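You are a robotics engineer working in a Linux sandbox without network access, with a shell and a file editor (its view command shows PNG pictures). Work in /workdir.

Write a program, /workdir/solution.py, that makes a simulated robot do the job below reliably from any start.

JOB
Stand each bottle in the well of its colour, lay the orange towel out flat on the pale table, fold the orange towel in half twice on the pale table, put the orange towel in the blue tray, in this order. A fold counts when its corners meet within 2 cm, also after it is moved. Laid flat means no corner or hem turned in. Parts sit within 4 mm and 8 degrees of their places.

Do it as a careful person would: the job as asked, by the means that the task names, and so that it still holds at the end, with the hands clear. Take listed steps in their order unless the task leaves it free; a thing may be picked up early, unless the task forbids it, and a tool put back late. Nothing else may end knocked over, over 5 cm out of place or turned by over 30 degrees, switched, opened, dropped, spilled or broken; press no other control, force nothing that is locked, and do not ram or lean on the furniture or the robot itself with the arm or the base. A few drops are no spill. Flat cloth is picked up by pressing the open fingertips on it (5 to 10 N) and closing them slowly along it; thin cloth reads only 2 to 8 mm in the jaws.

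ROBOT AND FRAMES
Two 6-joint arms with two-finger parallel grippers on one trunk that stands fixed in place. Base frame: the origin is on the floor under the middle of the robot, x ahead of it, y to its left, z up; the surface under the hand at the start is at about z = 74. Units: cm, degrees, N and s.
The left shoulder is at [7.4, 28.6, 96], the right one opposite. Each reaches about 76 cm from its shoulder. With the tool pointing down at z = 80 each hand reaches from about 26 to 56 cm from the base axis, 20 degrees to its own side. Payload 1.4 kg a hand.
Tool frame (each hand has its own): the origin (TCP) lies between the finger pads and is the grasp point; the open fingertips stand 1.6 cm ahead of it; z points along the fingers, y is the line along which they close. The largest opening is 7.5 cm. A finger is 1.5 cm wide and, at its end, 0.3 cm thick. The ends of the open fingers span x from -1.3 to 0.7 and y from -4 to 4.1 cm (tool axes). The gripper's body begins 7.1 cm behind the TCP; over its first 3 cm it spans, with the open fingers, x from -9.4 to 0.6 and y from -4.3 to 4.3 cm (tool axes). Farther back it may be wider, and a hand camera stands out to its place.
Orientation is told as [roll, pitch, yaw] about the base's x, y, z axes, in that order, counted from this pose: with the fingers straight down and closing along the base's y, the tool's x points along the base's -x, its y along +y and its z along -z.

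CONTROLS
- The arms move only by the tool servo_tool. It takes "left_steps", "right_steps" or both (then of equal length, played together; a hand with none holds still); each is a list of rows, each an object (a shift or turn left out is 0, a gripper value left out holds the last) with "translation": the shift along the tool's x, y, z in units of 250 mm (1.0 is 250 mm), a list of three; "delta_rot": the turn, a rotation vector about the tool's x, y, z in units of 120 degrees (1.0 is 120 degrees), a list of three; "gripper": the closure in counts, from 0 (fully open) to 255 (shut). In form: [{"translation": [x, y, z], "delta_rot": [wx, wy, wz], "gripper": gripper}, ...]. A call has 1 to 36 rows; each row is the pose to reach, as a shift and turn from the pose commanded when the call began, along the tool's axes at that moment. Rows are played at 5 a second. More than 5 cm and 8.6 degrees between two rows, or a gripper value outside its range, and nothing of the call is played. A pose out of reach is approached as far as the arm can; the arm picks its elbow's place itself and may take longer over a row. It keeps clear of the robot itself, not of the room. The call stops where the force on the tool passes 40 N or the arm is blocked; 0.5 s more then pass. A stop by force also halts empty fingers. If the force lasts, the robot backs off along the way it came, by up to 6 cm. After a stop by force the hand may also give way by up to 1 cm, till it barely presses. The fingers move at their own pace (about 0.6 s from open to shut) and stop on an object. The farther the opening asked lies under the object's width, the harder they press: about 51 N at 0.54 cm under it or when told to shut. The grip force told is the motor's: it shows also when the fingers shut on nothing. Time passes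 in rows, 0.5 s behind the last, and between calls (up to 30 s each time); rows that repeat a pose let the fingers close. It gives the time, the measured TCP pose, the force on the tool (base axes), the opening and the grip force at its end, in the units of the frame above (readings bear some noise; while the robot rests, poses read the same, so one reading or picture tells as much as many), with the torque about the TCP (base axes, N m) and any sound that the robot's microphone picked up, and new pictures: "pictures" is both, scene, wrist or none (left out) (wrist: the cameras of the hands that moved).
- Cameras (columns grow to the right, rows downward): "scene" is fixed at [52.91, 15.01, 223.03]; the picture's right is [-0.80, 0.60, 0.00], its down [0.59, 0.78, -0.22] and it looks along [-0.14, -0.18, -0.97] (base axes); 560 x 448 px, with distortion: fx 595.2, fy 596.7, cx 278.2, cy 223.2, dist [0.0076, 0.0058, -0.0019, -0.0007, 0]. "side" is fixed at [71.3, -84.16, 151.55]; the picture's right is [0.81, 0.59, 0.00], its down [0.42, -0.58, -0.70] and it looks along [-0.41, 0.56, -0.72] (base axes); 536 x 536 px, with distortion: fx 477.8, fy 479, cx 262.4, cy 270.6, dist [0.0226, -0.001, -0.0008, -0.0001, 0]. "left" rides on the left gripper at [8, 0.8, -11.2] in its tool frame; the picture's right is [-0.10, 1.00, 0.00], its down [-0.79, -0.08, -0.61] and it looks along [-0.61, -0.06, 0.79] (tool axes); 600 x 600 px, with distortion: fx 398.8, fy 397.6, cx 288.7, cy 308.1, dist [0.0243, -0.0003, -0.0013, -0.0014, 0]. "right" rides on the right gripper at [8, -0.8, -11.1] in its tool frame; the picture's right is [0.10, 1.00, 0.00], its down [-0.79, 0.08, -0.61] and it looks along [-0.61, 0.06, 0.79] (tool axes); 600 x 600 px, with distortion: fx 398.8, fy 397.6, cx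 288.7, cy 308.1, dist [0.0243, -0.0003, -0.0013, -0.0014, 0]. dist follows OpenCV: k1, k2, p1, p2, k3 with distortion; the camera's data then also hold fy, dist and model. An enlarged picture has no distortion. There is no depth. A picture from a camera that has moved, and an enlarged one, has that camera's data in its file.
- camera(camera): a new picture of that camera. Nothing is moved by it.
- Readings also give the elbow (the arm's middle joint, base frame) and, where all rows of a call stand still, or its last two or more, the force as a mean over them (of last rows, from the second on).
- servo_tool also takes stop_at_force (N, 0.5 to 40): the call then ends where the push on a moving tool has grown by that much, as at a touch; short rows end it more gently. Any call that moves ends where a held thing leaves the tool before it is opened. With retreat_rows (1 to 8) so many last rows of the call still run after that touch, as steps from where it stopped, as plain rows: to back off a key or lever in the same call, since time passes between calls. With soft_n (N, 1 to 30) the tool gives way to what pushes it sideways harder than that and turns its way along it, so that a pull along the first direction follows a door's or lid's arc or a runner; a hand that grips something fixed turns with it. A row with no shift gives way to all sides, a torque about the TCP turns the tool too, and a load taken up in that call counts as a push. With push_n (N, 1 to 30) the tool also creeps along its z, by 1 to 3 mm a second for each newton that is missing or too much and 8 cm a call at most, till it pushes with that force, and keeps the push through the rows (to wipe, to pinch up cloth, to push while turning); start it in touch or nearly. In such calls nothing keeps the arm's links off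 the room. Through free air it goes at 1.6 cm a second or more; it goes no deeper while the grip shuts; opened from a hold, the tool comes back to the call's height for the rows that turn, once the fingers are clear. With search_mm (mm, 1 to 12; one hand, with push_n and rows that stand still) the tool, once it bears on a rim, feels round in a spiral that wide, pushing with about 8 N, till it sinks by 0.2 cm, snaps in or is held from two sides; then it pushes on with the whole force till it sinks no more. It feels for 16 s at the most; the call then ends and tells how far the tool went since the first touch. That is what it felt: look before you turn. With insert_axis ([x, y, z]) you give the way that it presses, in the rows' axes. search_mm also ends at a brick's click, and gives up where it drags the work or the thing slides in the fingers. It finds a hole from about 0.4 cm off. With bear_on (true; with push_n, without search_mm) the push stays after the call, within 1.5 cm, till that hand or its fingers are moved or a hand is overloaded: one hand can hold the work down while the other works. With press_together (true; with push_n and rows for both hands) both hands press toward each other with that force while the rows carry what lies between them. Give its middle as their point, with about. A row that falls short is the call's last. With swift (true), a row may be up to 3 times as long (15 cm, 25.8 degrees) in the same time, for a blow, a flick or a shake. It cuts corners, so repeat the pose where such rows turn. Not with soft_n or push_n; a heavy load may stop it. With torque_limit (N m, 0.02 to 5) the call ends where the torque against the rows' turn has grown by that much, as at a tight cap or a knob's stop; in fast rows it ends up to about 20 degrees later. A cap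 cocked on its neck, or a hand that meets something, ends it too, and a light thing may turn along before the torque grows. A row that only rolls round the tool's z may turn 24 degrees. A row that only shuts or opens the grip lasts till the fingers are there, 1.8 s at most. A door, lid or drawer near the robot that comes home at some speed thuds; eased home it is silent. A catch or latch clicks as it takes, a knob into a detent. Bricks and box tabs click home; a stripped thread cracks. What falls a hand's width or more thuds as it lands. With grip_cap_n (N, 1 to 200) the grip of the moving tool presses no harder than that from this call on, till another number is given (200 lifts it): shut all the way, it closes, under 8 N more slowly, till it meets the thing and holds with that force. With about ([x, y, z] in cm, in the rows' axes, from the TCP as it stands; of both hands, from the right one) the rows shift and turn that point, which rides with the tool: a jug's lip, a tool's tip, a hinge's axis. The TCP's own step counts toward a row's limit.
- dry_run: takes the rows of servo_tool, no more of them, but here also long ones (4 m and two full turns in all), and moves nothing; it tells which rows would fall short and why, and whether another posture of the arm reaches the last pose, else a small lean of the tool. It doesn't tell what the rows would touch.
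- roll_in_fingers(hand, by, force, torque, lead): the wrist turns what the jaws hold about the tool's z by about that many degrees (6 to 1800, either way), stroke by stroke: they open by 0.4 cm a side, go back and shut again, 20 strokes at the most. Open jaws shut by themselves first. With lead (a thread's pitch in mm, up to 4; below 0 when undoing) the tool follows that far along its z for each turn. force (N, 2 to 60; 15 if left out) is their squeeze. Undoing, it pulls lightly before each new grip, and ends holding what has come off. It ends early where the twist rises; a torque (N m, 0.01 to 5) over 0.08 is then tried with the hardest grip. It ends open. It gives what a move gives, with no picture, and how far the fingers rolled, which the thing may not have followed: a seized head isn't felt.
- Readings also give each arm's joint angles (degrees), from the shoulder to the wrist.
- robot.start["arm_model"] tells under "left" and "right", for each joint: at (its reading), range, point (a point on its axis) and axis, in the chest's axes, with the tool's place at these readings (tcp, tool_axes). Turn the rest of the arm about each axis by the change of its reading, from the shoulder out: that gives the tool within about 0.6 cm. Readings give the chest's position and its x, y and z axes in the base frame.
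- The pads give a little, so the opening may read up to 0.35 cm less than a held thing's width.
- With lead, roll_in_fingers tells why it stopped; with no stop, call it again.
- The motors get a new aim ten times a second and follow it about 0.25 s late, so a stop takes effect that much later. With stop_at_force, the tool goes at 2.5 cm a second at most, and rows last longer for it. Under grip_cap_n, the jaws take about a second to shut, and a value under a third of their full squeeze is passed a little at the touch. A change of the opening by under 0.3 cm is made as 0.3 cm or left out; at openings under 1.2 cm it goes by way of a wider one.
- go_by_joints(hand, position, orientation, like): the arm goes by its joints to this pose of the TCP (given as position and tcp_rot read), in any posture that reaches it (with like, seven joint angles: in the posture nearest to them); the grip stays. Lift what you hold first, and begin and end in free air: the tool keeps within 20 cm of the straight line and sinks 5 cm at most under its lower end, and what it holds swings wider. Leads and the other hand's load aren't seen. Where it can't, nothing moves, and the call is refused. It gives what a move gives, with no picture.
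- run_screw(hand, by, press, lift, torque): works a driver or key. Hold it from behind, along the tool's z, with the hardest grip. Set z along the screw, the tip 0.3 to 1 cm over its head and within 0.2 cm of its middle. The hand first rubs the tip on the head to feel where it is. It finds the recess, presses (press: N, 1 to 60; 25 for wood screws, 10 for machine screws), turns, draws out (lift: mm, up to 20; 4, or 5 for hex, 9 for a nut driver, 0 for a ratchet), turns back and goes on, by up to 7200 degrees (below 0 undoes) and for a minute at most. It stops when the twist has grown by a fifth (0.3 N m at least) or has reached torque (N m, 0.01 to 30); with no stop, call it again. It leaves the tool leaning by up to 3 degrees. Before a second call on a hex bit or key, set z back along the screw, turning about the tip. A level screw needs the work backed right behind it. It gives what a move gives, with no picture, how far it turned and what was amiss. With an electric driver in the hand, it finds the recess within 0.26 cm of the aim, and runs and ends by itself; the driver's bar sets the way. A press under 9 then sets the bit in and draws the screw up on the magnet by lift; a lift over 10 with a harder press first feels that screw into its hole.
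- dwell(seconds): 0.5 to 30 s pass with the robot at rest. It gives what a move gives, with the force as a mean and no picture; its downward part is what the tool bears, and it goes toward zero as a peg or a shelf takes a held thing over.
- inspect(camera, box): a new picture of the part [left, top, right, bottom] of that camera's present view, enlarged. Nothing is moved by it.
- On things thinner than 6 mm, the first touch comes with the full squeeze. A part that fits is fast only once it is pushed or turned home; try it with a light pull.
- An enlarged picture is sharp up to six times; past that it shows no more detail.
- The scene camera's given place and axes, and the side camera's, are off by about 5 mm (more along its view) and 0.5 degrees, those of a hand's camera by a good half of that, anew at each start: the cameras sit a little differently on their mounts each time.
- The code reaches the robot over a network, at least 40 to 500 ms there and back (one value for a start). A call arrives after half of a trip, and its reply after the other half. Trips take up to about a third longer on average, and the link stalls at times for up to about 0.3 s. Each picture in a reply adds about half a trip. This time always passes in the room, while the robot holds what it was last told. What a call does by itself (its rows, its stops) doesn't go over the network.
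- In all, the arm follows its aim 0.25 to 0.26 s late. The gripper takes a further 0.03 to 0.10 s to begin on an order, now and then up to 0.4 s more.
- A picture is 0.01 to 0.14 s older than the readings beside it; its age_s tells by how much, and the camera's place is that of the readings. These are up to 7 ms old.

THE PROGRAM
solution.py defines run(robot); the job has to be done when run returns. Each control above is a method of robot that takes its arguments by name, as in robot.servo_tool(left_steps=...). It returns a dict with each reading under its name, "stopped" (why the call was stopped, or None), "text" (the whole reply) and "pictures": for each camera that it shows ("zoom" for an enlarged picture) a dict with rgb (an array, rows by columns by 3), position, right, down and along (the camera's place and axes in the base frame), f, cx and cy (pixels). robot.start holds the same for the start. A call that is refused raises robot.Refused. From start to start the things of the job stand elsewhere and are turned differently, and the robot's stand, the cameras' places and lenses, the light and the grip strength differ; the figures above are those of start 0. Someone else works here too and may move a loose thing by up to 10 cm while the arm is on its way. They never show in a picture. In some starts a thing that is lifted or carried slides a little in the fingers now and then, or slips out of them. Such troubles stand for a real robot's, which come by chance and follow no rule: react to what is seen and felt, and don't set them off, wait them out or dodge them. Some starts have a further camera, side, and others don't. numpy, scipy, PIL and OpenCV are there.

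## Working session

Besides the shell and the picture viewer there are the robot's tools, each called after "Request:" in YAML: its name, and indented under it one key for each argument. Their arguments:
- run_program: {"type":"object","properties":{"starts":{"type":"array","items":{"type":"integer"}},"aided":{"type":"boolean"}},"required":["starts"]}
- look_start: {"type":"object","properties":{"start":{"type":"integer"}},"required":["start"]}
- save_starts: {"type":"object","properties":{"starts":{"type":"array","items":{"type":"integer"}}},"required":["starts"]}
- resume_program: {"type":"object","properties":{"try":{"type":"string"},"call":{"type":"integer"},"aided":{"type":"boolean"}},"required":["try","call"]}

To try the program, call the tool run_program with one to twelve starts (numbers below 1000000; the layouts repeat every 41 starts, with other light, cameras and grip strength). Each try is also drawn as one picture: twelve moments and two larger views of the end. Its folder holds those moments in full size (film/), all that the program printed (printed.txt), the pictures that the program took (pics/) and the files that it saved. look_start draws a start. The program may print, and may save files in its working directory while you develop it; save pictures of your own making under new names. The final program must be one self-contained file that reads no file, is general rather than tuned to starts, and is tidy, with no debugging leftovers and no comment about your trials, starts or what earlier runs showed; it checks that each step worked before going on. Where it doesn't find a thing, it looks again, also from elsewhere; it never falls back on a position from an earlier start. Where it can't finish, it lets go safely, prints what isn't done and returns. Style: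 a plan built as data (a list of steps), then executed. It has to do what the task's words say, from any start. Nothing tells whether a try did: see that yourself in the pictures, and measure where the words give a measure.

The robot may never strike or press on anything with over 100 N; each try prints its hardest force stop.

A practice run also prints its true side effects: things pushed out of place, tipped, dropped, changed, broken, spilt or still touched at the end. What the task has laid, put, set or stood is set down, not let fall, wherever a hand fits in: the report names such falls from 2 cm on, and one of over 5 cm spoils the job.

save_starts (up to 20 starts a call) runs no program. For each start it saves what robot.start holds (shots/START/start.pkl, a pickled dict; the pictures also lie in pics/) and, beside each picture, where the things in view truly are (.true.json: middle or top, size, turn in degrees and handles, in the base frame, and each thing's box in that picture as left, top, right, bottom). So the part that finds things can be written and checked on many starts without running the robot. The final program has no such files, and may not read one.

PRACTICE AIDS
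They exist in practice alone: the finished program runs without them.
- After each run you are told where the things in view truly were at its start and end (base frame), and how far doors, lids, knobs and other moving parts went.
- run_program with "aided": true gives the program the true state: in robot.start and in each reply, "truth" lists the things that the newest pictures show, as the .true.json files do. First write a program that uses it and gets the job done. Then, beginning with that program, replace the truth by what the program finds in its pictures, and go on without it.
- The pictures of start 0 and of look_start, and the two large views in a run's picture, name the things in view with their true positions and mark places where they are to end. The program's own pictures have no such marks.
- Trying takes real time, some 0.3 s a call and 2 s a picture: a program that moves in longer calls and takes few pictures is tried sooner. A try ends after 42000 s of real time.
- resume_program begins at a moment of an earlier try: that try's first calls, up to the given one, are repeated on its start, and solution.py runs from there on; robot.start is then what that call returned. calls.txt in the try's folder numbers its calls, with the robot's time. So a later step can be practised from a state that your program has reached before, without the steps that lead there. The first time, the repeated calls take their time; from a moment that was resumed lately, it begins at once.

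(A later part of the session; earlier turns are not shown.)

```bash
cd /workdir; grep -v "   mv\|dry run" runs/073_start11/log.txt | cut -c1-230 | tail -42; python3 dev/s2.py 4 400 073_start11:8:60
```

```text
[6 0s] holder fit 1263 1264 0.1 [-0.01  0.   -0.    0.   -0.    0.18]
[7 0s] tray 0.11 [ 48.68 -50.76  74.  ] 13.25
[8 0s] TOWEL area 352.66 at [ 48.36 -12.7 ] -3.9 sides [22.13 15.43 21.85 13.62] ragged 1.06 flaws [2.9, 0.0, 3.5, 2.3]
[8 0s]       TRUE [ 54.8 -23.4  76.2  53.1 -24.7  74.4  54.9 -25.1  74.8  55.5 -25.   75.3] top 77.3 open 0.27 gaps03,12,01,23 [1.75 1.84 2.14 0.61]
[8 0s] hems 3.3 -4.16 [ 0.12  0.25 -0.96]
[11 510s] confirm right 2.5 68 0
[11 510s] confirm right -2.5 67 0
[14 517s] layers 1.16 [ 5.81 -3.23  1.24]
[17 517s]       TRUE [ 54.8 -19.6  81.4  53.3 -19.3  77.2  55.4 -19.8  77.9  55.4 -20.6  79. ] top 82.1 open 0.23 gaps03,12,01,23 [1.17 2.16 1.53 0.8 ]
[17 517s]   carry [('r', array([ 51.06, -16.25,  85.  ]), array([0., 0., 0.]))] 0.02
[17 517s]   carry [('r', array([ 51.29, -12.26,  92.  ]), array([15., -0., -0.]))] 1.02
[17 517s]   carry [('r', array([51.53, -8.26, 99.  ]), array([  0., -15.,   0.]))] 1.05
[20 521s]       TRUE [ 54.1  -9.4 103.1  53.9  -9.3  98.3  55.6  -9.6  99.7  55.3 -10.4 101. ] top 103.1 open 0.09 gaps03,12,01,23 [1.56 1.73 0.22 0.85]
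[20 521s]   carry [('r', array([ 58.12, -51.62,  99.  ]), array([-15., -15.,   0.]))] 2.21
[22 526s] tray 0.14 [ 48.6  -50.79  74.  ] 13.31
[23 526s]       TRUE [ 56.9 -54.9 103.7  57.6 -54.1  98.9  57.5 -55.9  99.4  56.4 -56.  100.5] top 103.7 open 0.1 gaps03,12,01,23 [1.21 1.8  1.06 1.1 ]
[23 526s]   carry [('r', array([ 58.05, -51.64,  92.5 ]), array([ -0., -15.,  -0.]))] 1.02
[23 526s]   carry [('r', array([ 55.13, -52.33,  89.5 ]), array([ -0., -15.,  -0.]))] 1.03
[25 529s]       TRUE [ 54.1 -56.9  92.6  54.8 -54.7  88.3  54.8 -56.7  88.2  53.7 -57.   89.3] top 92.7 open 0.13 gaps03,12,01,23 [0.41 2.   2.31 1.14]
[25 529s]   carry [('r', array([ 47.93, -54.03,  84.  ]), array([0., 0., 0.]))] 0.01
[25 529s]   carry [('r', array([ 45.01, -54.73,  79.5 ]), array([0., 0., 0.]))] 0.02
[25 529s]   carry [('r', array([ 44.04, -54.96,  76.8 ]), array([0., 0., 0.]))] 0.0
[28 533s]       TRUE [ 44.6 -58.7  80.2  44.4 -56.4  76.   44.1 -58.4  75.8  43.4 -58.7  77.1] top 80.8 open 0.22 gaps03,12,01,23 [1.2  2.02 2.31 0.76]
[33 542s] tray 0.12 [ 48.67 -50.76  74.  ] 13.18
[34 542s] TOWEL area 336.47 at [ 50.31 -51.17] 4.61 sides [14.35 20.75 14.67 21.64] ragged 1.64 flaws [1.4, 0.9, 1.1, 2.2]
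[34 542s]       TRUE [ 40.9 -59.2  76.6  41.3 -57.8  74.7  39.5 -59.4  74.7  39.7 -59.8  75.2] top 79.1 open 0.25 gaps03,12,01,23 [1.34 2.41 1.46 0.45]
[35 542s]       TRUE [ 40.9 -59.2  76.6  41.3 -57.8  74.7  39.5 -59.4  74.7  39.7 -59.8  75.2] top 79.1 open 0.25 gaps03,12,01,23 [1.34 2.41 1.46 0.45]
12
```

View /workdir/viz/a.jpg

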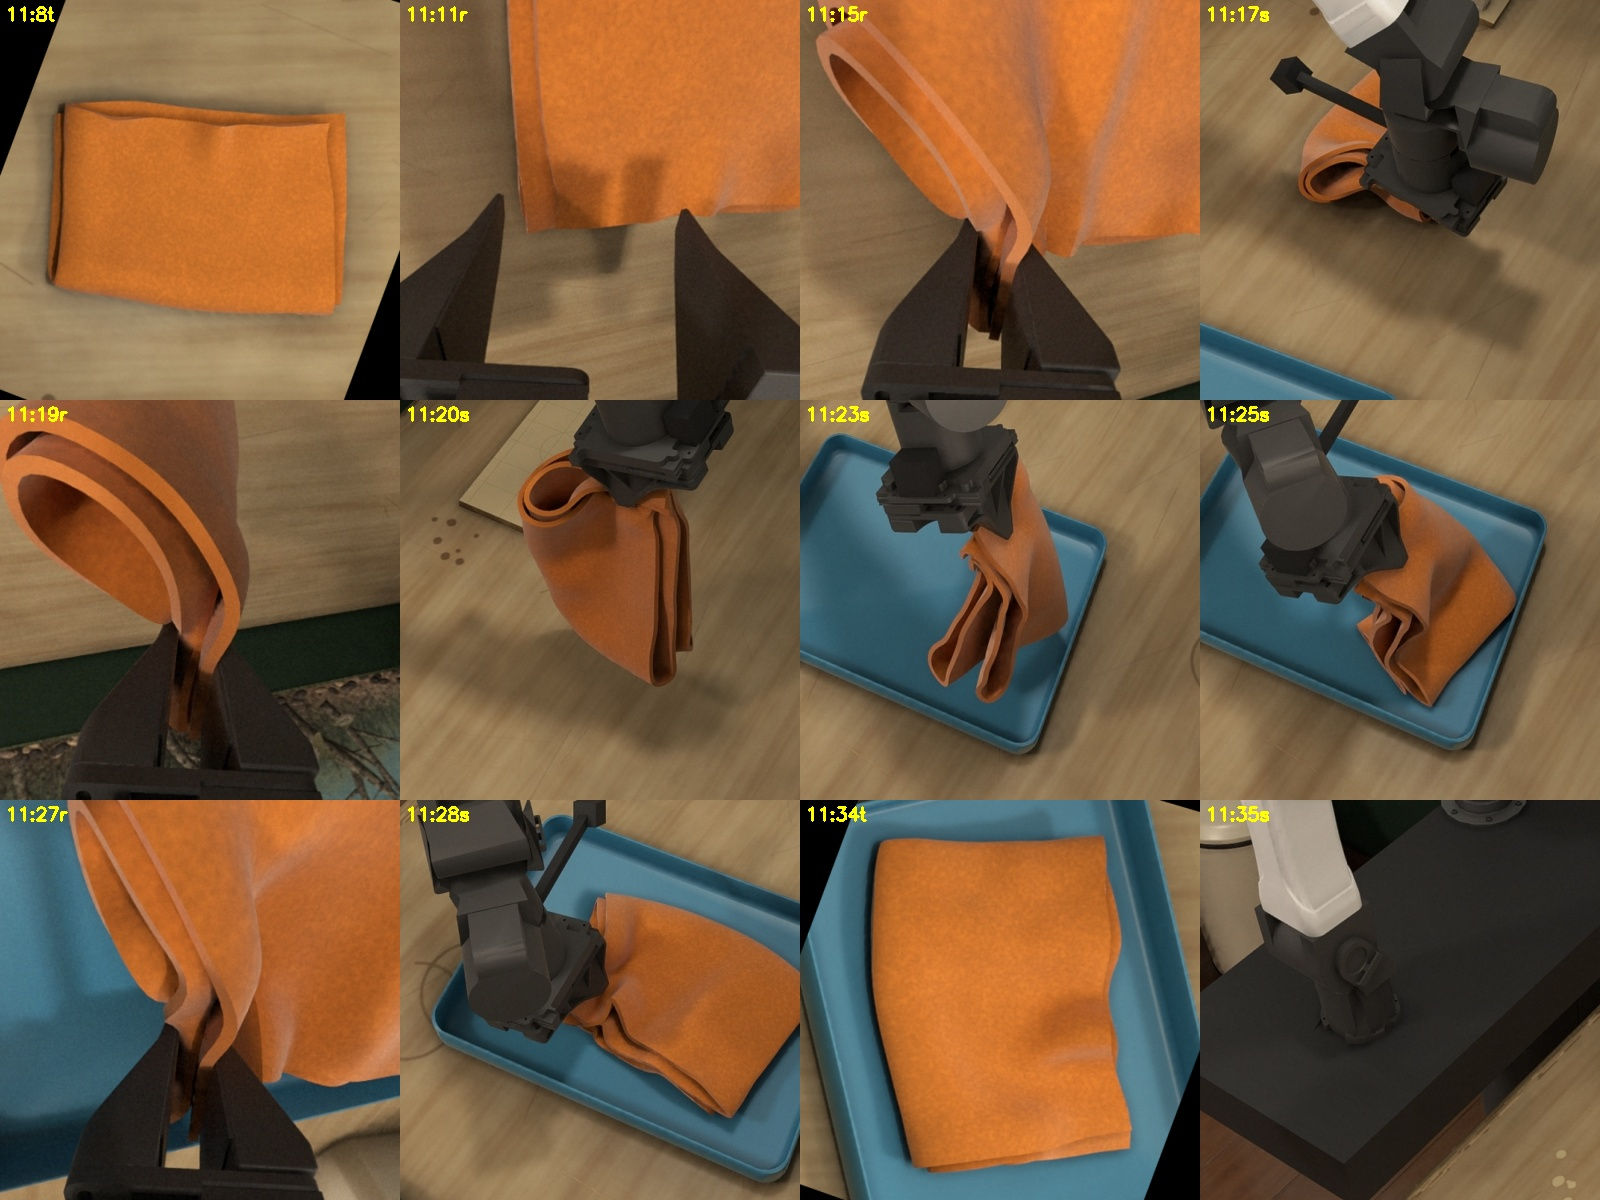

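```bash
cd /workdir; cat > /tmp/e.py <<'EOF'
import sys;sys.path.insert(0,'/workdir/dev')
from ed import *
sub('p8_towel','first, last = TUNE["first"], depth - 11','first, last = TUNE["first"], depth - 14')
sub('p8_towel','(first, 18.5), (first - 3, 15.5))','(first, 19), (first - 4, 16))')
sub('p8_towel','(last + 4, 10), (last + 1, 5.5), (last, 2.8))','(last + 8, 11), (last + 3.5, 5), (last + 2, 2.8), (last, 2.6))')
sub('p8_towel','first=9','first=12')
EOF
python3 /tmp/e.py; python3 dev/build.py res tp
cat > dev/g1.py <<'EOF'
#!/usr/bin/env python3
# g1.py RUN...: every true reading of a quartered towel: layers 2,3,4 minus layer 1 (a,b,z)
import sys,re,os,glob,numpy as np
np.set_printoptions(precision=1,suppress=True,linewidth=220,floatmode='fixed',sign=' ')
def true(l): return np.array(re.search(r'TRUE \[(.*?)\]',l)[1].split(),float).reshape(4,3)
for d in sorted(sum((glob.glob(f'/workdir/runs/{r}*') for r in sys.argv[1:]),[])):
    L=open(d+'/log.txt').read().split('\n');order=None;print(os.path.basename(d))
    for i,l in enumerate(L):
        if re.search('TROUBLE|\] layers|\] hems',l): print('   ',l[:150])
        m=re.search(r'TOWEL area (\S+) at \[(.*?)\] (\S+) sides \[(.*?)\] ragged (\S+)',L[i-1])
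        if 'TRUE' not in l or not m or float(m[1])>420: continue
        c=true(l)
        if order is None: order=np.argsort(c[:,2])
        c=c[order];dd=lambda i,j:np.hypot(*(c[i]-c[j])[:2]);S=np.array(m[4].split(),float)
        mid=c.mean(0)[:2]-np.array(m[2].split(),float);ang=np.radians(float(m[3])+90*np.arange(4));D=np.c_[np.cos(ang),np.sin(ang)]
        a=D[(D@mid).argmax()];b=np.array([-a[1],a[0]]);r=c-c[0];q=np.c_[r[:,:2]@a,r[:,:2]@b,r[:,2]]
        print('   ',l[:11],*q[1:],' 12 %.1f 34 %.1f 23 %.1f 14 %.1f |%.1f %.1f'%(dd(0,1),dd(2,3),dd(1,2),dd(0,3),dd(0,2),dd(1,3)),'sides',S,'rag',m[5],'at',m[2],m[3])
EOF
python3 dev/g1.py 073
```

```text
2626 lines
073_start11
    [8 0s]      [ 0.3  1.8  0.4] [ 0.1  2.4  0.9] [-1.4  1.6  1.8]  12 1.8 34 1.7 23 0.6 14 2.1 |2.4 1.7 sides [ 22.1  15.4  21.9  13.6] rag 1.06 at  48.36 -12.7  -3.9
    [8 0s] hems 3.3 -4.16 [ 0.12  0.25 -0.96]
    [14 517s] layers 1.16 [ 5.81 -3.23  1.24]
    [34 542s]   [ 1.9  1.5  0.0] [ 1.8  1.9  0.5] [ 0.5  1.4  1.9]  12 2.4 34 1.3 23 0.4 14 1.5 |2.6 1.4 sides [ 14.3  20.8  14.7  21.6] rag 1.64 at  50.31 -51.17 4.61/workdir/dev/g1.py:9: SyntaxWarning: invalid escape sequence '\]'
  if re.search('TROUBLE|\] layers|\] hems',l): print('   ',l[:150])
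```

Request:
resume_program:
  try: "072_start11"
  call: 268
  aided: true

```text
start 11: the program ran to its end; ended at 544 s after 37 calls; force stops 0; side effects: none; picture: runs/074_start11/film.png
truly, at the start (base frame, cm): white bottle holder middle [42.6, 19.4, 76.3], turned -87.0 degrees; green treatment bottle middle [28.9, 15.6, 78.9], turned -141.0 degrees; blue treatment bottle middle [31.6, 30.8, 78.9], turned 25.0 degrees; yellow treatment bottle middle [32.7, 8.4, 78.9], turned -87.0 degrees; purple treatment bottle middle [36.7, 17.8, 78.9], turned 15.0 degrees; red treatment bottle middle [30.2, 23.9, 78.9], turned 21.0 degrees; orange towel middle [38.7, -17.5, 76.5], its own corners [[47.2, -16.7, 74.3], [39.1, -7.1, 74.3], [38.0, -8.1, 76.3], [30.3, -28.1, 74.3]], 23% lying open; pale table top [55.0, -29.2, 74.0], turned 90.0 degrees; towel tray top [48.2, -51.1, 74.4], turned -78.0 degrees; small project board middle [37.6, 19.1, 74.4], turned -87.0 degrees
truly, at the end (base frame, cm): white bottle holder middle [42.6, 19.4, 76.3], turned -87.0 degrees; green treatment bottle middle [42.0, 28.8, 79.4], turned -109.0 degrees; blue treatment bottle middle [42.2, 24.0, 79.4], turned 18.0 degrees; yellow treatment bottle middle [42.5, 19.2, 79.4], turned -38.0 degrees; purple treatment bottle middle [42.7, 14.4, 79.4], turned 78.0 degrees; red treatment bottle middle [43.2, 9.9, 79.4], turned -5.0 degrees; orange towel middle [46.4, -52.2, 75.6], its own corners [[37.8, -60.3, 76.9], [36.3, -58.6, 74.7], [36.5, -60.6, 74.7], [36.3, -60.8, 75.4]], 26% lying open; pale table top [55.0, -29.2, 74.0], turned 90.0 degrees; towel tray top [48.2, -51.1, 74.4], turned -78.0 degrees; small project board middle [37.6, 19.1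, 74.4], turned -87.0 degrees
```

```bash
cd /workdir; python3 dev/g1.py 074;  grep "TRUE" runs/074_start11/log.txt | cut -c1-230 | tail -42; python3 dev/s2.py 3 480 074_start11:23:34
```

```text
074_start11
    [8 0s]      [ 0.3  1.8  0.4] [ 0.1  2.4  0.9] [-1.4  1.6  1.8]  12 1.8 34 1.7 23 0.6 14 2.1 |2.4 1.7 sides [ 22.2  15.4  21.9  13.6] rag 1.05 at  48.36 -12.7  -3.93
    [8 0s] hems 3.3 -4.11 [ 0.12  0.25 -0.96]
    [14 517s] layers 1.22 [ 5.66 -3.15  1.35]
    [36 543s]   [ 0.1  2.0  0.0] [ 0.3  2.2  0.7] [-1.3  1.9  2.2]  12 2.0 34 1.6 23 0.3 14 2.3 |2.2 1.3 sides [ 14.2  22.3  14.4  21.7] rag 1.26 at  47.24 -51.82 7.6
[8 0s]       TRUE [ 54.8 -23.4  76.2  53.1 -24.7  74.4  54.9 -25.1  74.8  55.5 -25.   75.3] top 77.3 open 0.27 gaps03,12,01,23 [1.75 1.84 2.14 0.61]
[17 517s]       TRUE [ 54.7 -19.6  81.6  53.3 -19.4  77.4  55.3 -20.1  78.1  55.3 -20.9  79.2] top 82.1 open 0.23 gaps03,12,01,23 [1.43 2.12 1.41 0.8 ]
[20 521s]       TRUE [ 54.   -9.4 103.3  53.8  -9.1  98.8  55.6  -9.9  99.7  55.3 -10.6 101.1] top 103.3 open 0.09 gaps03,12,01,23 [1.77 1.97 0.36 0.76]
[25 526s]       TRUE [ 59.8 -54.2 103.8  60.5 -53.7  99.2  60.  -55.5  99.7  59.4 -55.5 100.8] top 103.8 open 0.09 gaps03,12,01,23 [1.36 1.87 0.86 0.6 ]
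[27 530s]       TRUE [ 57.4 -55.4  94.3  56.8 -54.8  89.6  56.4 -56.4  90.3  56.1 -56.4  91.3] top 94.3 open 0.11 gaps03,12,01,23 [1.64 1.65 0.85 0.3 ]
[30 535s]       TRUE [ 41.  -59.6  80.6  40.2 -57.7  76.1  39.9 -59.6  76.5  39.7 -59.8  77.4] top 80.8 open 0.24 gaps03,12,01,23 [1.32 1.92 2.06 0.28]
[36 543s]       TRUE [ 37.8 -60.3  76.9  36.3 -58.6  74.7  36.5 -60.6  74.7  36.3 -60.8  75.4] top 78.1 open 0.26 gaps03,12,01,23 [1.58 2.01 2.27 0.28]
[37 543s]       TRUE [ 37.8 -60.3  76.9  36.3 -58.6  74.7  36.5 -60.6  74.7  36.3 -60.8  75.4] top 78.1 open 0.26 gaps03,12,01,23 [1.58 2.01 2.27 0.28]
4/workdir/dev/g1.py:9: SyntaxWarning: invalid escape sequence '\]'
  if re.search('TROUBLE|\] layers|\] hems',l): print('   ',l[:150])
```

View /workdir/viz/a.jpg

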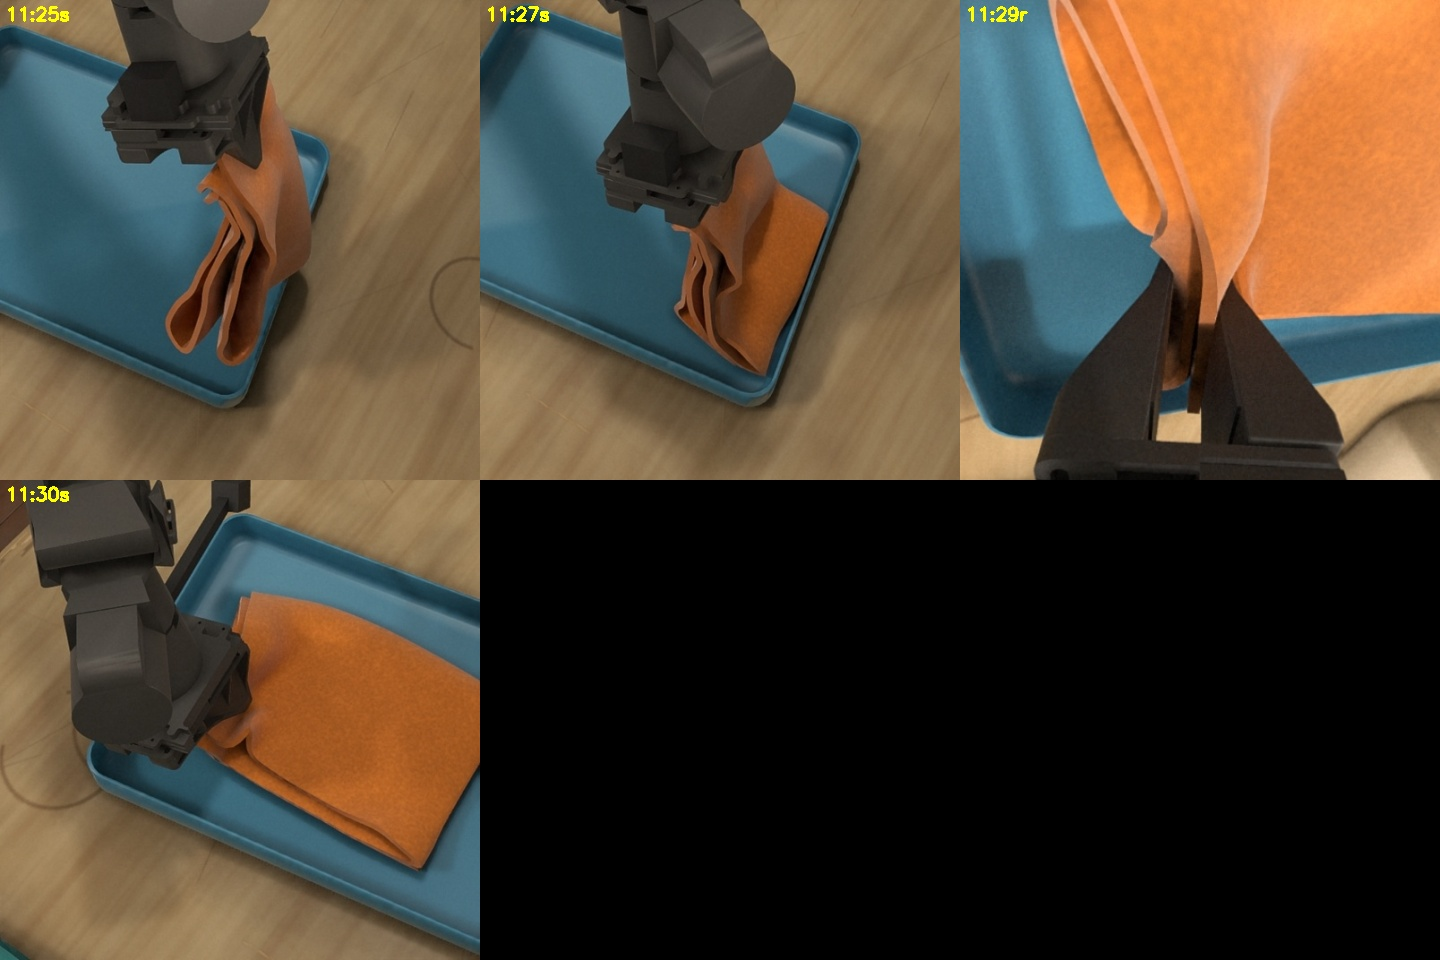

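```bash
cd /workdir; sed -i "s/'TROUBLE|\\\\\] layers|\\\\\] hems'/r'TROUBLE|\\\\] layers|\\\\] hems'/" dev/g1.py
cat > dev/g2.py <<'EOF'
import sys,re,os,glob,numpy as np
np.set_printoptions(precision=1,suppress=True,linewidth=220,floatmode='fixed',sign=' ')
def true(l): return np.array(re.search(r'TRUE \[(.*?)\]',l)[1].split(),float).reshape(4,3)
for d in sorted(sum((glob.glob(f'/workdir/runs/{r}*') for r in sys.argv[1:]),[])):
    L=open(d+'/log.txt').read().split('\n');print(os.path.basename(d));tag=None;car=''
    for i,l in enumerate(L):
        if 'carry' in l: car=l
        if 'LAID' in l: tag=l;v=re.findall(r'array\(\[(.*?)\]\)',car);end=np.array([np.array(x.split(','),float) for x in v[::2]])
        if 'take corners' in l or 'TROUBLE' in l and 'corners' in l: print('        ',l[:40],l[-40:] if 'TROUBLE' in l else '')
        m=re.search(r'TOWEL area (\S+) at \[(.*?)\] (\S+) sides \[(.*?)\] ragged (\S+)',l)
        if m and tag:
            c=true(L[i+1]);c=c[np.argsort(c[:,0])];S=np.array(m[4].split(),float);p=np.array(m[2].split(),float);f=float(m[3])
            print('  ',tag[:26],'hands',end[:,0],'near',c[:2,0],'far',c[2:,0],'seen near %.1f'%(p[0]-(S[1]+S[3])/4*np.cos(np.radians(f))),'y %.0f f %.0f'%(p[1],f),S,m[5]);tag=None
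EOF
python3 dev/g2.py 072; cat dev/w.sh; ls dev
```

```text
072_start1
   [239 412s] LAID shake_out hands [ 60.0  60.0] near [ 29.4  30.9] far [ 63.1  64.3] seen near 30.5 y -17 f 4 [ 29.2  33.5  30.0  33.8] 0.54
         [242 417s] take corners 0.2 {'left': (np 
   [257 458s] LAID draw_out hands [ 23.5  23.5] near [ 19.7  20.4] far [ 64.8  65.8] seen near 20.5 y -14 f -1 [ 28.8  45.0  29.5  44.9] 0.69
         [278 499s] take corners 0.33 {'left': (n 
   [293 536s] LAID shake_out hands [ 60.0  60.0] near [ 29.9  31.0] far [ 61.5  65.1] seen near 30.9 y -13 f -5 [ 29.1  31.4  28.9  34.0] 1.63
         [296 542s] take corners 0.53 {'left': (n 
   [311 582s] LAID draw_out hands [ 23.5  23.5] near [ 20.8  21.6] far [ 65.9  66.5] seen near 21.5 y -16 f -2 [ 28.5  44.9  29.3  44.9] 0.69
         [323 605s] take corners 0.36 {'left': (n 
   [338 642s] LAID shake_out hands [ 60.0  60.0] near [ 32.6  33.7] far [ 54.6  56.9] seen near 33.5 y -17 f 2 [ 28.9  29.6  29.9  32.2] 1.6
         [341 648s] take corners 0.19 {'left': (n 
   [356 688s] LAID draw_out hands [ 23.5  23.5] near [ 20.1  20.5] far [ 65.3  66.0] seen near 20.8 y -14 f -1 [ 28.9  45.1  29.3  45.2] 0.66
         [368 711s] take corners 0.77 {'left': (n 
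   [383 748s] LAID shake_out hands [ 60.0  60.0] near [ 30.1  32.7] far [ 57.4  58.1] seen near 30.0 y -13 f -4 [ 29.5  35.8  29.5  33.7] 0.81
         [386 753s] take corners 0.59 {'left': (n 
   [401 793s] LAID draw_out hands [ 23.5  23.5] near [ 17.9  18.0] far [ 62.4  63.2] seen near 18.3 y -14 f -0 [ 28.0  45.1  29.0  44.3] 1.88
         [404 797s] take corners inf {'left': (np 
         [404 797s] TROUBLE the towel's corners a LE the towel's corners are out of reach 
         [418 826s] take corners 0.82 {'left': (n 
   [433 862s] LAID shake_out hands [ 60.0  60.0] near [ 33.2  33.7] far [ 57.9  58.7] seen near 33.7 y -16 f 2 [ 29.0  28.3  29.6  28.6] 0.81
072_start10
   [271 509s] LAID shake_out hands [ 60.0  60.0] near [ 43.8  49.2] far [ 58.1  65.9] seen near 54.7 y -2 f 26 [ 34.5   2.3  30.2  16.6] 4.17
   [312 614s] LAID shake_out hands [ 60.0  60.0] near [ 29.9  31.1] far [ 64.0  66.8] seen near 30.7 y -11 f -0 [ 29.5  32.6  28.1  36.7] 1.97
         [315 618s] take corners 0.12 {'left': (n 
   [330 659s] LAID draw_out hands [ 23.5  23.5] near [ 19.4  20.7] far [ 64.7  66.1] seen near 20.1 y -10 f -2 [ 28.8  45.2  29.3  45.0] 0.51
         [369 729s] take corners 2.06 {'left': (n 
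         [396 789s] take corners 3.5 {'left': (np 
072_start11
   [147 242s] LAID shake_out hands [ 60.0  60.0] near [ 29.2  30.2] far [ 62.4  62.7] seen near 29.5 y -17 f 3 [ 29.7  34.0  29.9  34.0] 0.46
         [150 248s] take corners 0.12 {'left': (n 
   [165 287s] LAID draw_out hands [ 23.5  23.5] near [ 20.5  20.9] far [ 65.5  65.8] seen near 20.4 y -14 f 1 [ 28.9  44.8  29.6  44.8] 0.63
         [177 308s] take corners 3.55 {'left': (n 
   [192 343s] LAID shake_out hands [ 60.0  60.0] near [ 33.8  35.5] far [ 59.3  62.0] seen near 34.5 y -15 f -0 [ 29.6  27.1  29.8  31.0] 2.04
         [195 348s] take corners 0.48 {'left': (n 
   [210 387s] LAID draw_out hands [ 23.5  23.5] near [ 20.7  21.5] far [ 65.3  65.6] seen near 20.7 y -14 f 0 [ 28.8  45.1  29.1  44.2] 0.76
         [222 408s] take corners 0.79 {'left': (n 
         [249 467s] take corners 4.83 {'left': (n 
072_start12
   [260 474s] LAID shake_out hands [ 61.4  60.0] near [ 37.2  41.0] far [ 62.9  62.9] seen near 38.7 y -14 f -4 [ 29.5  25.5  27.8  22.0] 1.16
         [263 479s] take corners 1.08 {'left': (n 
   [278 519s] LAID draw_out hands [ 25.2  23.4] near [ 21.3  22.5] far [ 62.6  63.5] seen near 21.3 y -14 f -3 [ 28.6  43.2  29.6  42.7] 0.66
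         [281 522s] take corners 6.89 {'left': (n 
   [296 560s] LAID shake_out hands [ 61.5  59.9] near [ 29.7  31.1] far [ 57.4  61.6] seen near 29.8 y -17 f 2 [ 29.3  32.1  30.0  34.2] 0.51
         [299 565s] take corners 7.81 {'left': (n 
   [314 607s] LAID draw_out hands [ 25.2  23.4] near [ 19.5  23.6] far [ 63.5  68.2] seen near 21.0 y -15 f -8 [ 28.8  44.2  29.3  44.8] 0.63
         [326 630s] take corners 4.65 {'left': (n 
   [341 668s] LAID shake_out hands [ 61.6  59.9] near [ 31.2  36.3] far [ 58.1  60.6] seen near 32.5 y -13 f -5 [ 28.9  31.6  29.5  30.1] 1.03
         [344 673s] take corners 1.1 {'left': (np 
   [359 715s] LAID draw_out hands [ 25.2  23.4] near [ 21.0  22.4] far [ 66.2  66.4] seen near 21.2 y -13 f -2 [ 28.6  45.1  29.3  44.0] 0.63
         [371 737s] take corners 1.37 {'left': (n 
   [386 775s] LAID shake_out hands [ 61.6  59.9] near [ 33.0  33.6] far [ 59.6  62.0] seen near 32.7 y -16 f -1 [ 29.0  31.7  30.2  32.5] 0.63
         [389 780s] take corners 0.61 {'left': (n 
   [404 822s] LAID draw_out hands [ 25.2  23.4] near [ 20.6  23.3] far [ 65.7  68.3] seen near 21.4 y -14 f -5 [ 29.1  45.2  29.1  45.2] 0.62
         [416 844s] take corners 3.54 {'left': (n 
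   [431 883s] LAID shake_out hands [ 61.6  59.8] near [ 31.5  33.6] far [ 58.0  60.6] seen near 32.0 y -13 f -5 [ 29.3  31.9  29.4  31.9] 1.05
072_start13
   [226 348s] LAID shake_out hands [ 61.6  59.8] near [ 30.2  32.8] far [ 63.1  69.2] seen near 31.1 y -15 f -4 [ 29.6  34.2  28.3  36.5] 1.66
   [265 450s] LAID shake_out hands [ 61.6  59.8] near [ 30.9  32.6] far [ 58.2  60.1] seen near 31.5 y -13 f -3 [ 29.4  32.1  29.6  32.1] 0.41
         [268 455s] take corners 0.75 {'left': (n 
   [283 494s] LAID draw_out hands [ 25.2  23.4] near [ 21.0  24.2] far [ 65.6  68.5] seen near 22.3 y -15 f -8 [ 28.8  45.0  29.1  44.8] 0.71
         [295 516s] take corners 1.59 {'left': (n 
   [310 550s] LAID shake_out hands [ 61.6  59.9] near [ 29.9  31.1] far [ 57.2  60.2] seen near 30.2 y -17 f 2 [ 28.6  35.3  29.6  37.5] 1.28
         [313 556s] take corners inf {'left': (np 
         [313 556s] TROUBLE the towel's corners a LE the towel's corners are out of reach 
         [327 581s] take corners 1.04 {'left': (n 
   [342 619s] LAID draw_out hands [ 25.2  23.4] near [ 22.3  23.0] far [ 67.4  68.5] seen near 22.4 y -11 f -1 [ 28.9  45.0  29.6  45.1] 0.55
         [354 640s] take corners 1.44 {'left': (n 
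   [369 674s] LAID shake_out hands [ 61.6  59.8] near [ 30.4  31.3] far [ 60.7  61.3] seen near 30.7 y -13 f -3 [ 29.4  33.8  29.4  34.1] 0.65
         [372 680s] take corners 0.64 {'left': (n 
   [387 718s] LAID draw_out hands [ 25.2  23.4] near [ 21.1  24.2] far [ 65.8  68.5] seen near 22.2 y -15 f -7 [ 28.9  45.0  29.1  45.0] 0.67
         [408 757s] take corners 1.87 {'left': (n 
         [435 819s] take corners 5.71 {'left': (n 
072_start2
   [329 529s] LAID shake_out hands [ 62.8  59.7] near [ 29.9  33.0] far [ 54.8  61.7] seen near 31.4 y -17 f -5 [ 29.2  33.9  30.4  32.3] 1.95
         [332 533s] take corners 1.51 {'left': (n 
   [347 571s] LAID draw_out hands [ 26.9  23.3] near [ 21.8  23.7] far [ 66.5  69.4] seen near 22.8 y -15 f -6 [ 29.1  44.5  29.6  45.5] 0.59
         [359 590s] take corners 2.38 {'left': (n 
   [374 625s] LAID shake_out hands [ 62.9  59.5] near [ 29.8  36.6] far [ 61.6  62.5] seen near 32.3 y -17 f -8 [ 29.2  34.7  29.0  30.5] 1.13
         [377 630s] take corners 1.08 {'left': (n 
   [392 667s] LAID draw_out hands [ 26.9  23.3] near [ 20.2  21.4] far [ 63.4  64.7] seen near 20.7 y -16 f -7 [ 28.9  43.4  29.1  43.4] 0.86
         [395 671s] take corners inf {'left': (np 
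         [395 671s] TROUBLE the towel's corners a LE the towel's corners are out of reach 
         [409 692s] take corners inf {'left': (np 
         [409 692s] TROUBLE the towel's corners a LE the towel's corners are out of reach 
         [414 696s] take corners inf {'left': (np 
         [414 696s] TROUBLE the towel's corners a LE the towel's corners are out of reach 
   [456 793s] LAID shake_out hands [ 62.9  59.6] near [ 31.3  32.8] far [ 59.0  59.6] seen near 31.9 y -22 f -4 [ 28.9  35.6  28.8  35.5] 1.09
         [459 798s] take corners inf {'left': (np 
         [459 798s] TROUBLE the towel's corners a LE the towel's corners are out of reach 
         [473 818s] take corners 1.3 {'left': (np 
   [488 855s] LAID draw_out hands [ 26.9  23.3] near [ 22.9  24.3] far [ 67.2  69.9] seen near 23.5 y -15 f -6 [ 28.5  44.5  29.4  45.5] 0.73
072_start3
   [404 802s] LAID shake_out hands [ 61.7  59.7] near [ 39.2  52.4] far [ 55.3  58.7] seen near 45.1 y -11 f -25 [ 29.3  25.8  39.0  15.6] 6.31
         [407 808s] take corners 2.52 {'left': (n 
   [422 847s] LAID draw_out hands [ 25.2  23.4] near [ 18.9  22.2] far [ 63.7  66.8] seen near 21.5 y -16 f -3 [ 28.8  45.0  29.3  44.8] 0.68
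         [452 902s] take corners 1.46 {'left': (n 
         [479 966s] take corners 2.8 {'left': (np 
072_start4
   [216 347s] LAID shake_out hands [ 60.0  60.0] near [ 32.9  34.1] far [ 56.4  59.1] seen near 33.1 y -16 f 2 [ 19.1  31.7  25.3  32.4] 5.28
   [259 449s] LAID shake_out hands [ 60.0  60.0] near [ 29.2  30.6] far [ 57.2  60.5] seen near 29.5 y -13 f 1 [ 29.4  32.1  29.5  34.8] 0.53
         [262 454s] take corners 0.12 {'left': (n 
   [277 493s] LAID draw_out hands [ 23.5  23.5] near [ 21.2  21.8] far [ 66.4  67.0] seen near 21.1 y -12 f -0 [ 28.5  45.0  29.6  45.0] 0.71
         [289 515s] take corners 1.0 {'left': (np 
   [304 549s] LAID shake_out hands [ 60.0  60.0] near [ 31.9  34.1] far [ 59.2  59.6] seen near 32.6 y -14 f 4 [ 29.1  31.1  29.6  32.2] 0.73
         [307 555s] take corners 0.12 {'left': (n 
   [322 593s] LAID draw_out hands [ 23.5  23.5] near [ 20.8  20.8] far [ 65.5  66.1] seen near 20.5 y -13 f -1 [ 28.6  44.6  29.3  45.2] 0.58
         [334 614s] take corners 2.33 {'left': (n 
   [349 648s] LAID shake_out hands [ 60.0  60.0] near [ 31.4  33.3] far [ 61.3  63.0] seen near 31.2 y -12 f -1 [ 29.0  33.7  28.1  34.0] 1.65
         [352 654s] take corners 0.12 {'left': (n 
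   [367 692s] LAID draw_out hands [ 23.5  23.5] near [ 19.5  21.3] far [ 63.1  66.3] seen near 20.1 y -11 f 3 [ 28.7  45.0  29.1  44.0] 0.71
         [379 714s] take corners 0.51 {'left': (n 
   [394 748s] LAID shake_out hands [ 60.0  60.0] near [ 33.5  35.1] far [ 55.7  56.1] seen near 32.0 y -13 f 3 [ 29.5  32.3  29.7  31.9] 0.45
         [397 754s] take corners 0.12 {'left': (n 
   [412 792s] LAID draw_out hands [ 23.5  23.5] near [ 21.4  23.5] far [ 63.7  64.1] seen near 21.0 y -13 f -2 [ 28.6  43.0  29.3  42.0] 1.19
         [415 797s] take corners 7.67 {'left': (n 
   [430 831s] LAID shake_out hands [ 60.0  60.0] near [ 38.5  39.9] far [ 57.7  58.1] seen near 35.3 y -11 f -2 [ 29.6  28.5  29.6  27.1] 1.81
         [433 837s] take corners 1.65 {'left': (n 
   [448 875s] LAID draw_out hands [ 23.5  23.5] near [ 23.0  23.2] far [ 61.6  63.3] seen near 20.8 y -12 f 2 [ 28.4  41.7  29.6  40.6] 0.74
072_start5
   [234 433s] LAID shake_out hands [ 60.0  60.0] near [ 28.6  29.4] far [ 54.1  55.1] seen near 29.7 y -18 f 1 [ 29.3  34.3  29.1  35.5] 0.55
         [237 437s] take corners 2.94 {'left': (n 
   [252 480s] LAID draw_out hands [ 23.5  23.5] near [ 20.2  20.3] far [ 65.2  65.5] seen near 21.0 y -14 f 0 [ 28.7  44.9  29.3  44.6] 0.7
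         [264 504s] take corners 1.59 {'left': (n 
   [279 542s] LAID shake_out hands [ 60.0  60.0] near [ 32.0  33.0] far [ 60.0  60.8] seen near 33.2 y -15 f 0 [ 29.2  29.8  29.3  30.3] 0.44
         [282 547s] take corners 0.52 {'left': (n 
   [297 589s] LAID draw_out hands [ 23.5  23.5] near [ 20.5  21.1] far [ 65.3  65.8] seen near 21.5 y -16 f -2 [ 28.5  44.5  29.1  44.9] 0.73
         [309 614s] take corners 0.49 {'left': (n 
   [324 652s] LAID shake_out hands [ 60.0  60.0] near [ 32.8  33.4] far [ 55.7  58.4] seen near 33.8 y -17 f 4 [ 28.9  29.1  29.2  28.3] 2.21
         [327 656s] take corners 3.38 {'left': (n 
   [342 698s] LAID draw_out hands [ 23.5  23.5] near [ 19.9  20.0] far [ 64.7  65.0] seen near 20.6 y -15 f -1 [ 28.6  44.8  29.3  44.7] 0.58
         [354 722s] take corners 1.23 {'left': (n 
   [369 760s] LAID shake_out hands [ 60.0  60.0] near [ 30.6  33.5] far [ 58.7  60.4] seen near 31.7 y -14 f -2 [ 29.2  32.1  29.8  30.0] 0.71
         [372 765s] take corners 0.22 {'left': (n 
   [387 807s] LAID draw_out hands [ 23.5  23.5] near [ 18.5  21.7] far [ 62.2  63.8] seen near 20.0 y -14 f 1 [ 28.4  45.0  29.1  42.2] 0.87
         [390 811s] take corners inf {'left': (np 
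         [390 811s] TROUBLE the towel's corners a LE the towel's corners are out of reach 
072_start6
   [192 307s] LAID shake_out hands [ 61.6  59.8] near [ 30.9  31.2] far [ 62.5  65.5] seen near 30.2 y -9 f 0 [ 29.6  34.5  27.3  34.0] 1.9
         [195 311s] take corners 1.55 {'left': (n 
   [210 350s] LAID draw_out hands [ 25.2  23.4] near [ 22.3  24.0] far [ 67.5  69.3] seen near 22.0 y -7 f -3 [ 28.9  45.5  29.6  45.4] 0.63
         [222 370s] take corners 2.29 {'left': (n 
         [249 429s] take corners 8.31 {'left': (n 
072_start7
   [206 362s] LAID shake_out hands [ 60.0  60.0] near [ 27.1  29.6] far [ 64.1  65.0] seen near 29.2 y -6 f 5 [ 29.4  35.8  27.9  37.0] 1.76
         [209 368s] take corners 0.12 {'left': (n 
   [224 410s] LAID draw_out hands [ 23.5  23.5] near [ 19.2  19.9] far [ 64.4  65.2] seen near 20.4 y -6 f -1 [ 29.3  45.2  28.9  45.2] 0.63
         [236 431s] take corners 0.68 {'left': (n 
   [251 469s] LAID shake_out hands [ 60.0  60.0] near [ 30.5  34.4] far [ 57.8  60.7] seen near 32.4 y -3 f -3 [ 29.1  32.0  27.4  31.1] 1.69
         [254 473s] take corners 0.15 {'left': (n 
   [269 515s] LAID draw_out hands [ 23.5  23.5] near [ 18.7  19.9] far [ 62.9  64.9] seen near 20.3 y -4 f 2 [ 29.1  45.0  29.1  43.8] 0.89
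         [281 541s] take corners 2.06 {'left': (n 
   [296 578s] LAID shake_out hands [ 60.0  60.0] near [ 30.2  30.4] far [ 54.8  54.8] seen near 31.0 y -5 f 0 [ 29.4  32.1  29.4  31.4] 0.78
         [299 582s] take corners 0.12 {'left': (n 
   [314 624s] LAID draw_out hands [ 23.5  23.5] near [ 17.0  19.2] far [ 62.2  63.7] seen near 18.9 y -4 f 3 [ 28.4  44.5  29.1  45.2] 0.7
         [326 647s] take corners 4.61 {'left': (n 
   [341 685s] LAID shake_out hands [ 60.0  60.0] near [ 29.9  33.7] far [ 58.8  64.3] seen near 31.8 y -4 f -3 [ 29.1  34.4  28.5  34.3] 1.74
         [344 689s] take corners 0.12 {'left': (n 
   [359 731s] LAID draw_out hands [ 23.5  23.5] near [ 17.7  20.1] far [ 62.0  64.9] seen near 19.7 y -4 f 4 [ 28.9  44.8  29.0  44.5] 0.87
         [371 754s] take corners 3.41 {'left': (n 
   [386 792s] LAID shake_out hands [ 60.0  60.0] near [ 31.5  31.9] far [ 54.3  55.5] seen near 32.7 y -5 f 0 [ 29.2  32.3  29.5  31.4] 0.56
         [389 797s] take corners 0.12 {'left': (n 
         [414 848s] take corners 0.12 {'left': (n 
   [429 890s] LAID draw_out hands [ 23.5  23.5] near [ 19.3  20.3] far [ 63.9  65.4] seen near 20.6 y -6 f -3 [ 28.6  44.5  29.0  45.1] 0.75
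072_start9
   [200 373s] LAID shake_out hands [ 60.0  60.0] near [ 29.8  30.8] far [ 53.0  53.5] seen near 30.3 y -18 f 2 [ 29.3  33.8  29.4  34.2] 0.63
         [203 377s] take corners 0.16 {'left': (n 
   [218 420s] LAID draw_out hands [ 23.5  23.5] near [ 21.0  21.2] far [ 66.2  66.4] seen near 21.1 y -18 f -0 [ 28.6  45.0  29.6  44.8] 0.68
         [239 459s] take corners 0.71 {'left': (n 
   [254 498s] LAID shake_out hands [ 60.0  60.0] near [ 30.9  31.7] far [ 58.3  59.1] seen near 31.3 y -19 f -1 [ 29.2  29.9  29.7  31.6] 0.87
         [257 502s] take corners 0.19 {'left': (n 
   [272 544s] LAID draw_out hands [ 23.5  23.5] near [ 20.0  20.8] far [ 65.1  66.3] seen near 20.3 y -17 f -0 [ 28.6  45.0  29.3  45.2] 0.61
         [293 583s] take corners 1.07 {'left': (n 
   [308 621s] LAID shake_out hands [ 60.0  60.0] near [ 32.3  33.4] far [ 58.7  59.5] seen near 32.8 y -17 f -2 [ 29.1  30.3  29.6  30.1] 0.45
         [311 626s] take corners 1.16 {'left': (n 
   [326 667s] LAID draw_out hands [ 23.5  23.5] near [ 20.5  22.2] far [ 65.5  66.1] seen near 21.3 y -19 f -2 [ 28.8  44.5  28.8  44.1] 0.8
         [338 689s] take corners 1.26 {'left': (n 
   [353 728s] LAID shake_out hands [ 60.0  60.0] near [ 29.6  29.8] far [ 55.2  55.4] seen near 29.7 y -19 f 1 [ 28.9  33.8  29.6  33.8] 0.54
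         [356 732s] take corners 0.16 {'left': (n 
   [371 775s] LAID draw_out hands [ 23.5  23.5] near [ 20.6  21.3] far [ 64.8  66.7] seen near 21.0 y -18 f -2 [ 28.6  44.0  29.3  45.0] 0.85
         [383 797s] take corners 1.96 {'left': (n 
   [398 836s] LAID shake_out hands [ 60.0  60.0] near [ 30.5  30.6] far [ 58.5  59.4] seen near 30.5 y -18 f -1 [ 29.1  34.0  29.4  34.0] 0.5
         [401 840s] take corners 0.27 {'left': (n 
   [416 882s] LAID draw_out hands [ 23.5  23.5] near [ 20.7  21.2] far [ 65.6  65.8] seen near 21.0 y -18 f -1 [ 29.3  44.8  29.0  44.2] 1.01
#!/bin/bash
export OMP_NUM_THREADS=1 OPENBLAS_NUM_THREADS=1; cd /workdir
(python3 dev/w1.py $(seq 0 14) > /tmp/a.txt 2>&1 & python3 dev/w1.py $(seq 15 29) > /tmp/b.txt 2>&1; wait); cat /tmp/a.txt /tmp/b.txt | awk '/!!/{n++; if(n<=2)print; next}{if(n||$0!~/\[\]/)print;n=0}' | cut -c1-200
a.py
b1.py
build.py
c1.py
c2.py
c3.py
cal.pkl
col.py
common.py
dry.py
dry2.py
dry3.py
dry4.py
dry5.py
ed.py
f1.py
f10.py
f11.py
f12.py
f2.py
f3.py
f4.py
f5.py
f7.py
f8.py
f9.py
fake.py
g.py
g1.py
g2.py
g3.py
g4.py
h1.py
h10.py
h11.py
h12.py
h2.py
h3.py
h4.py
h5.py
h6.py
h7.py
h8.py
h9.py
k.sh
kin.py
l.sh
last.sh
lg.sh
m.py
mkres.py
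mkvar.py
mv.py
s.py
s1.py
s2.py
sn.sh
sol.py
solution_063.py
v.py
w.sh
w1.py
w2.py
w3.py
w4.py
w5.py
x1.py
x2.py
x3.py
x4.py
x5.py
x6.py
x7.py
y1.py
z1.py
z2.py
z3.py
```

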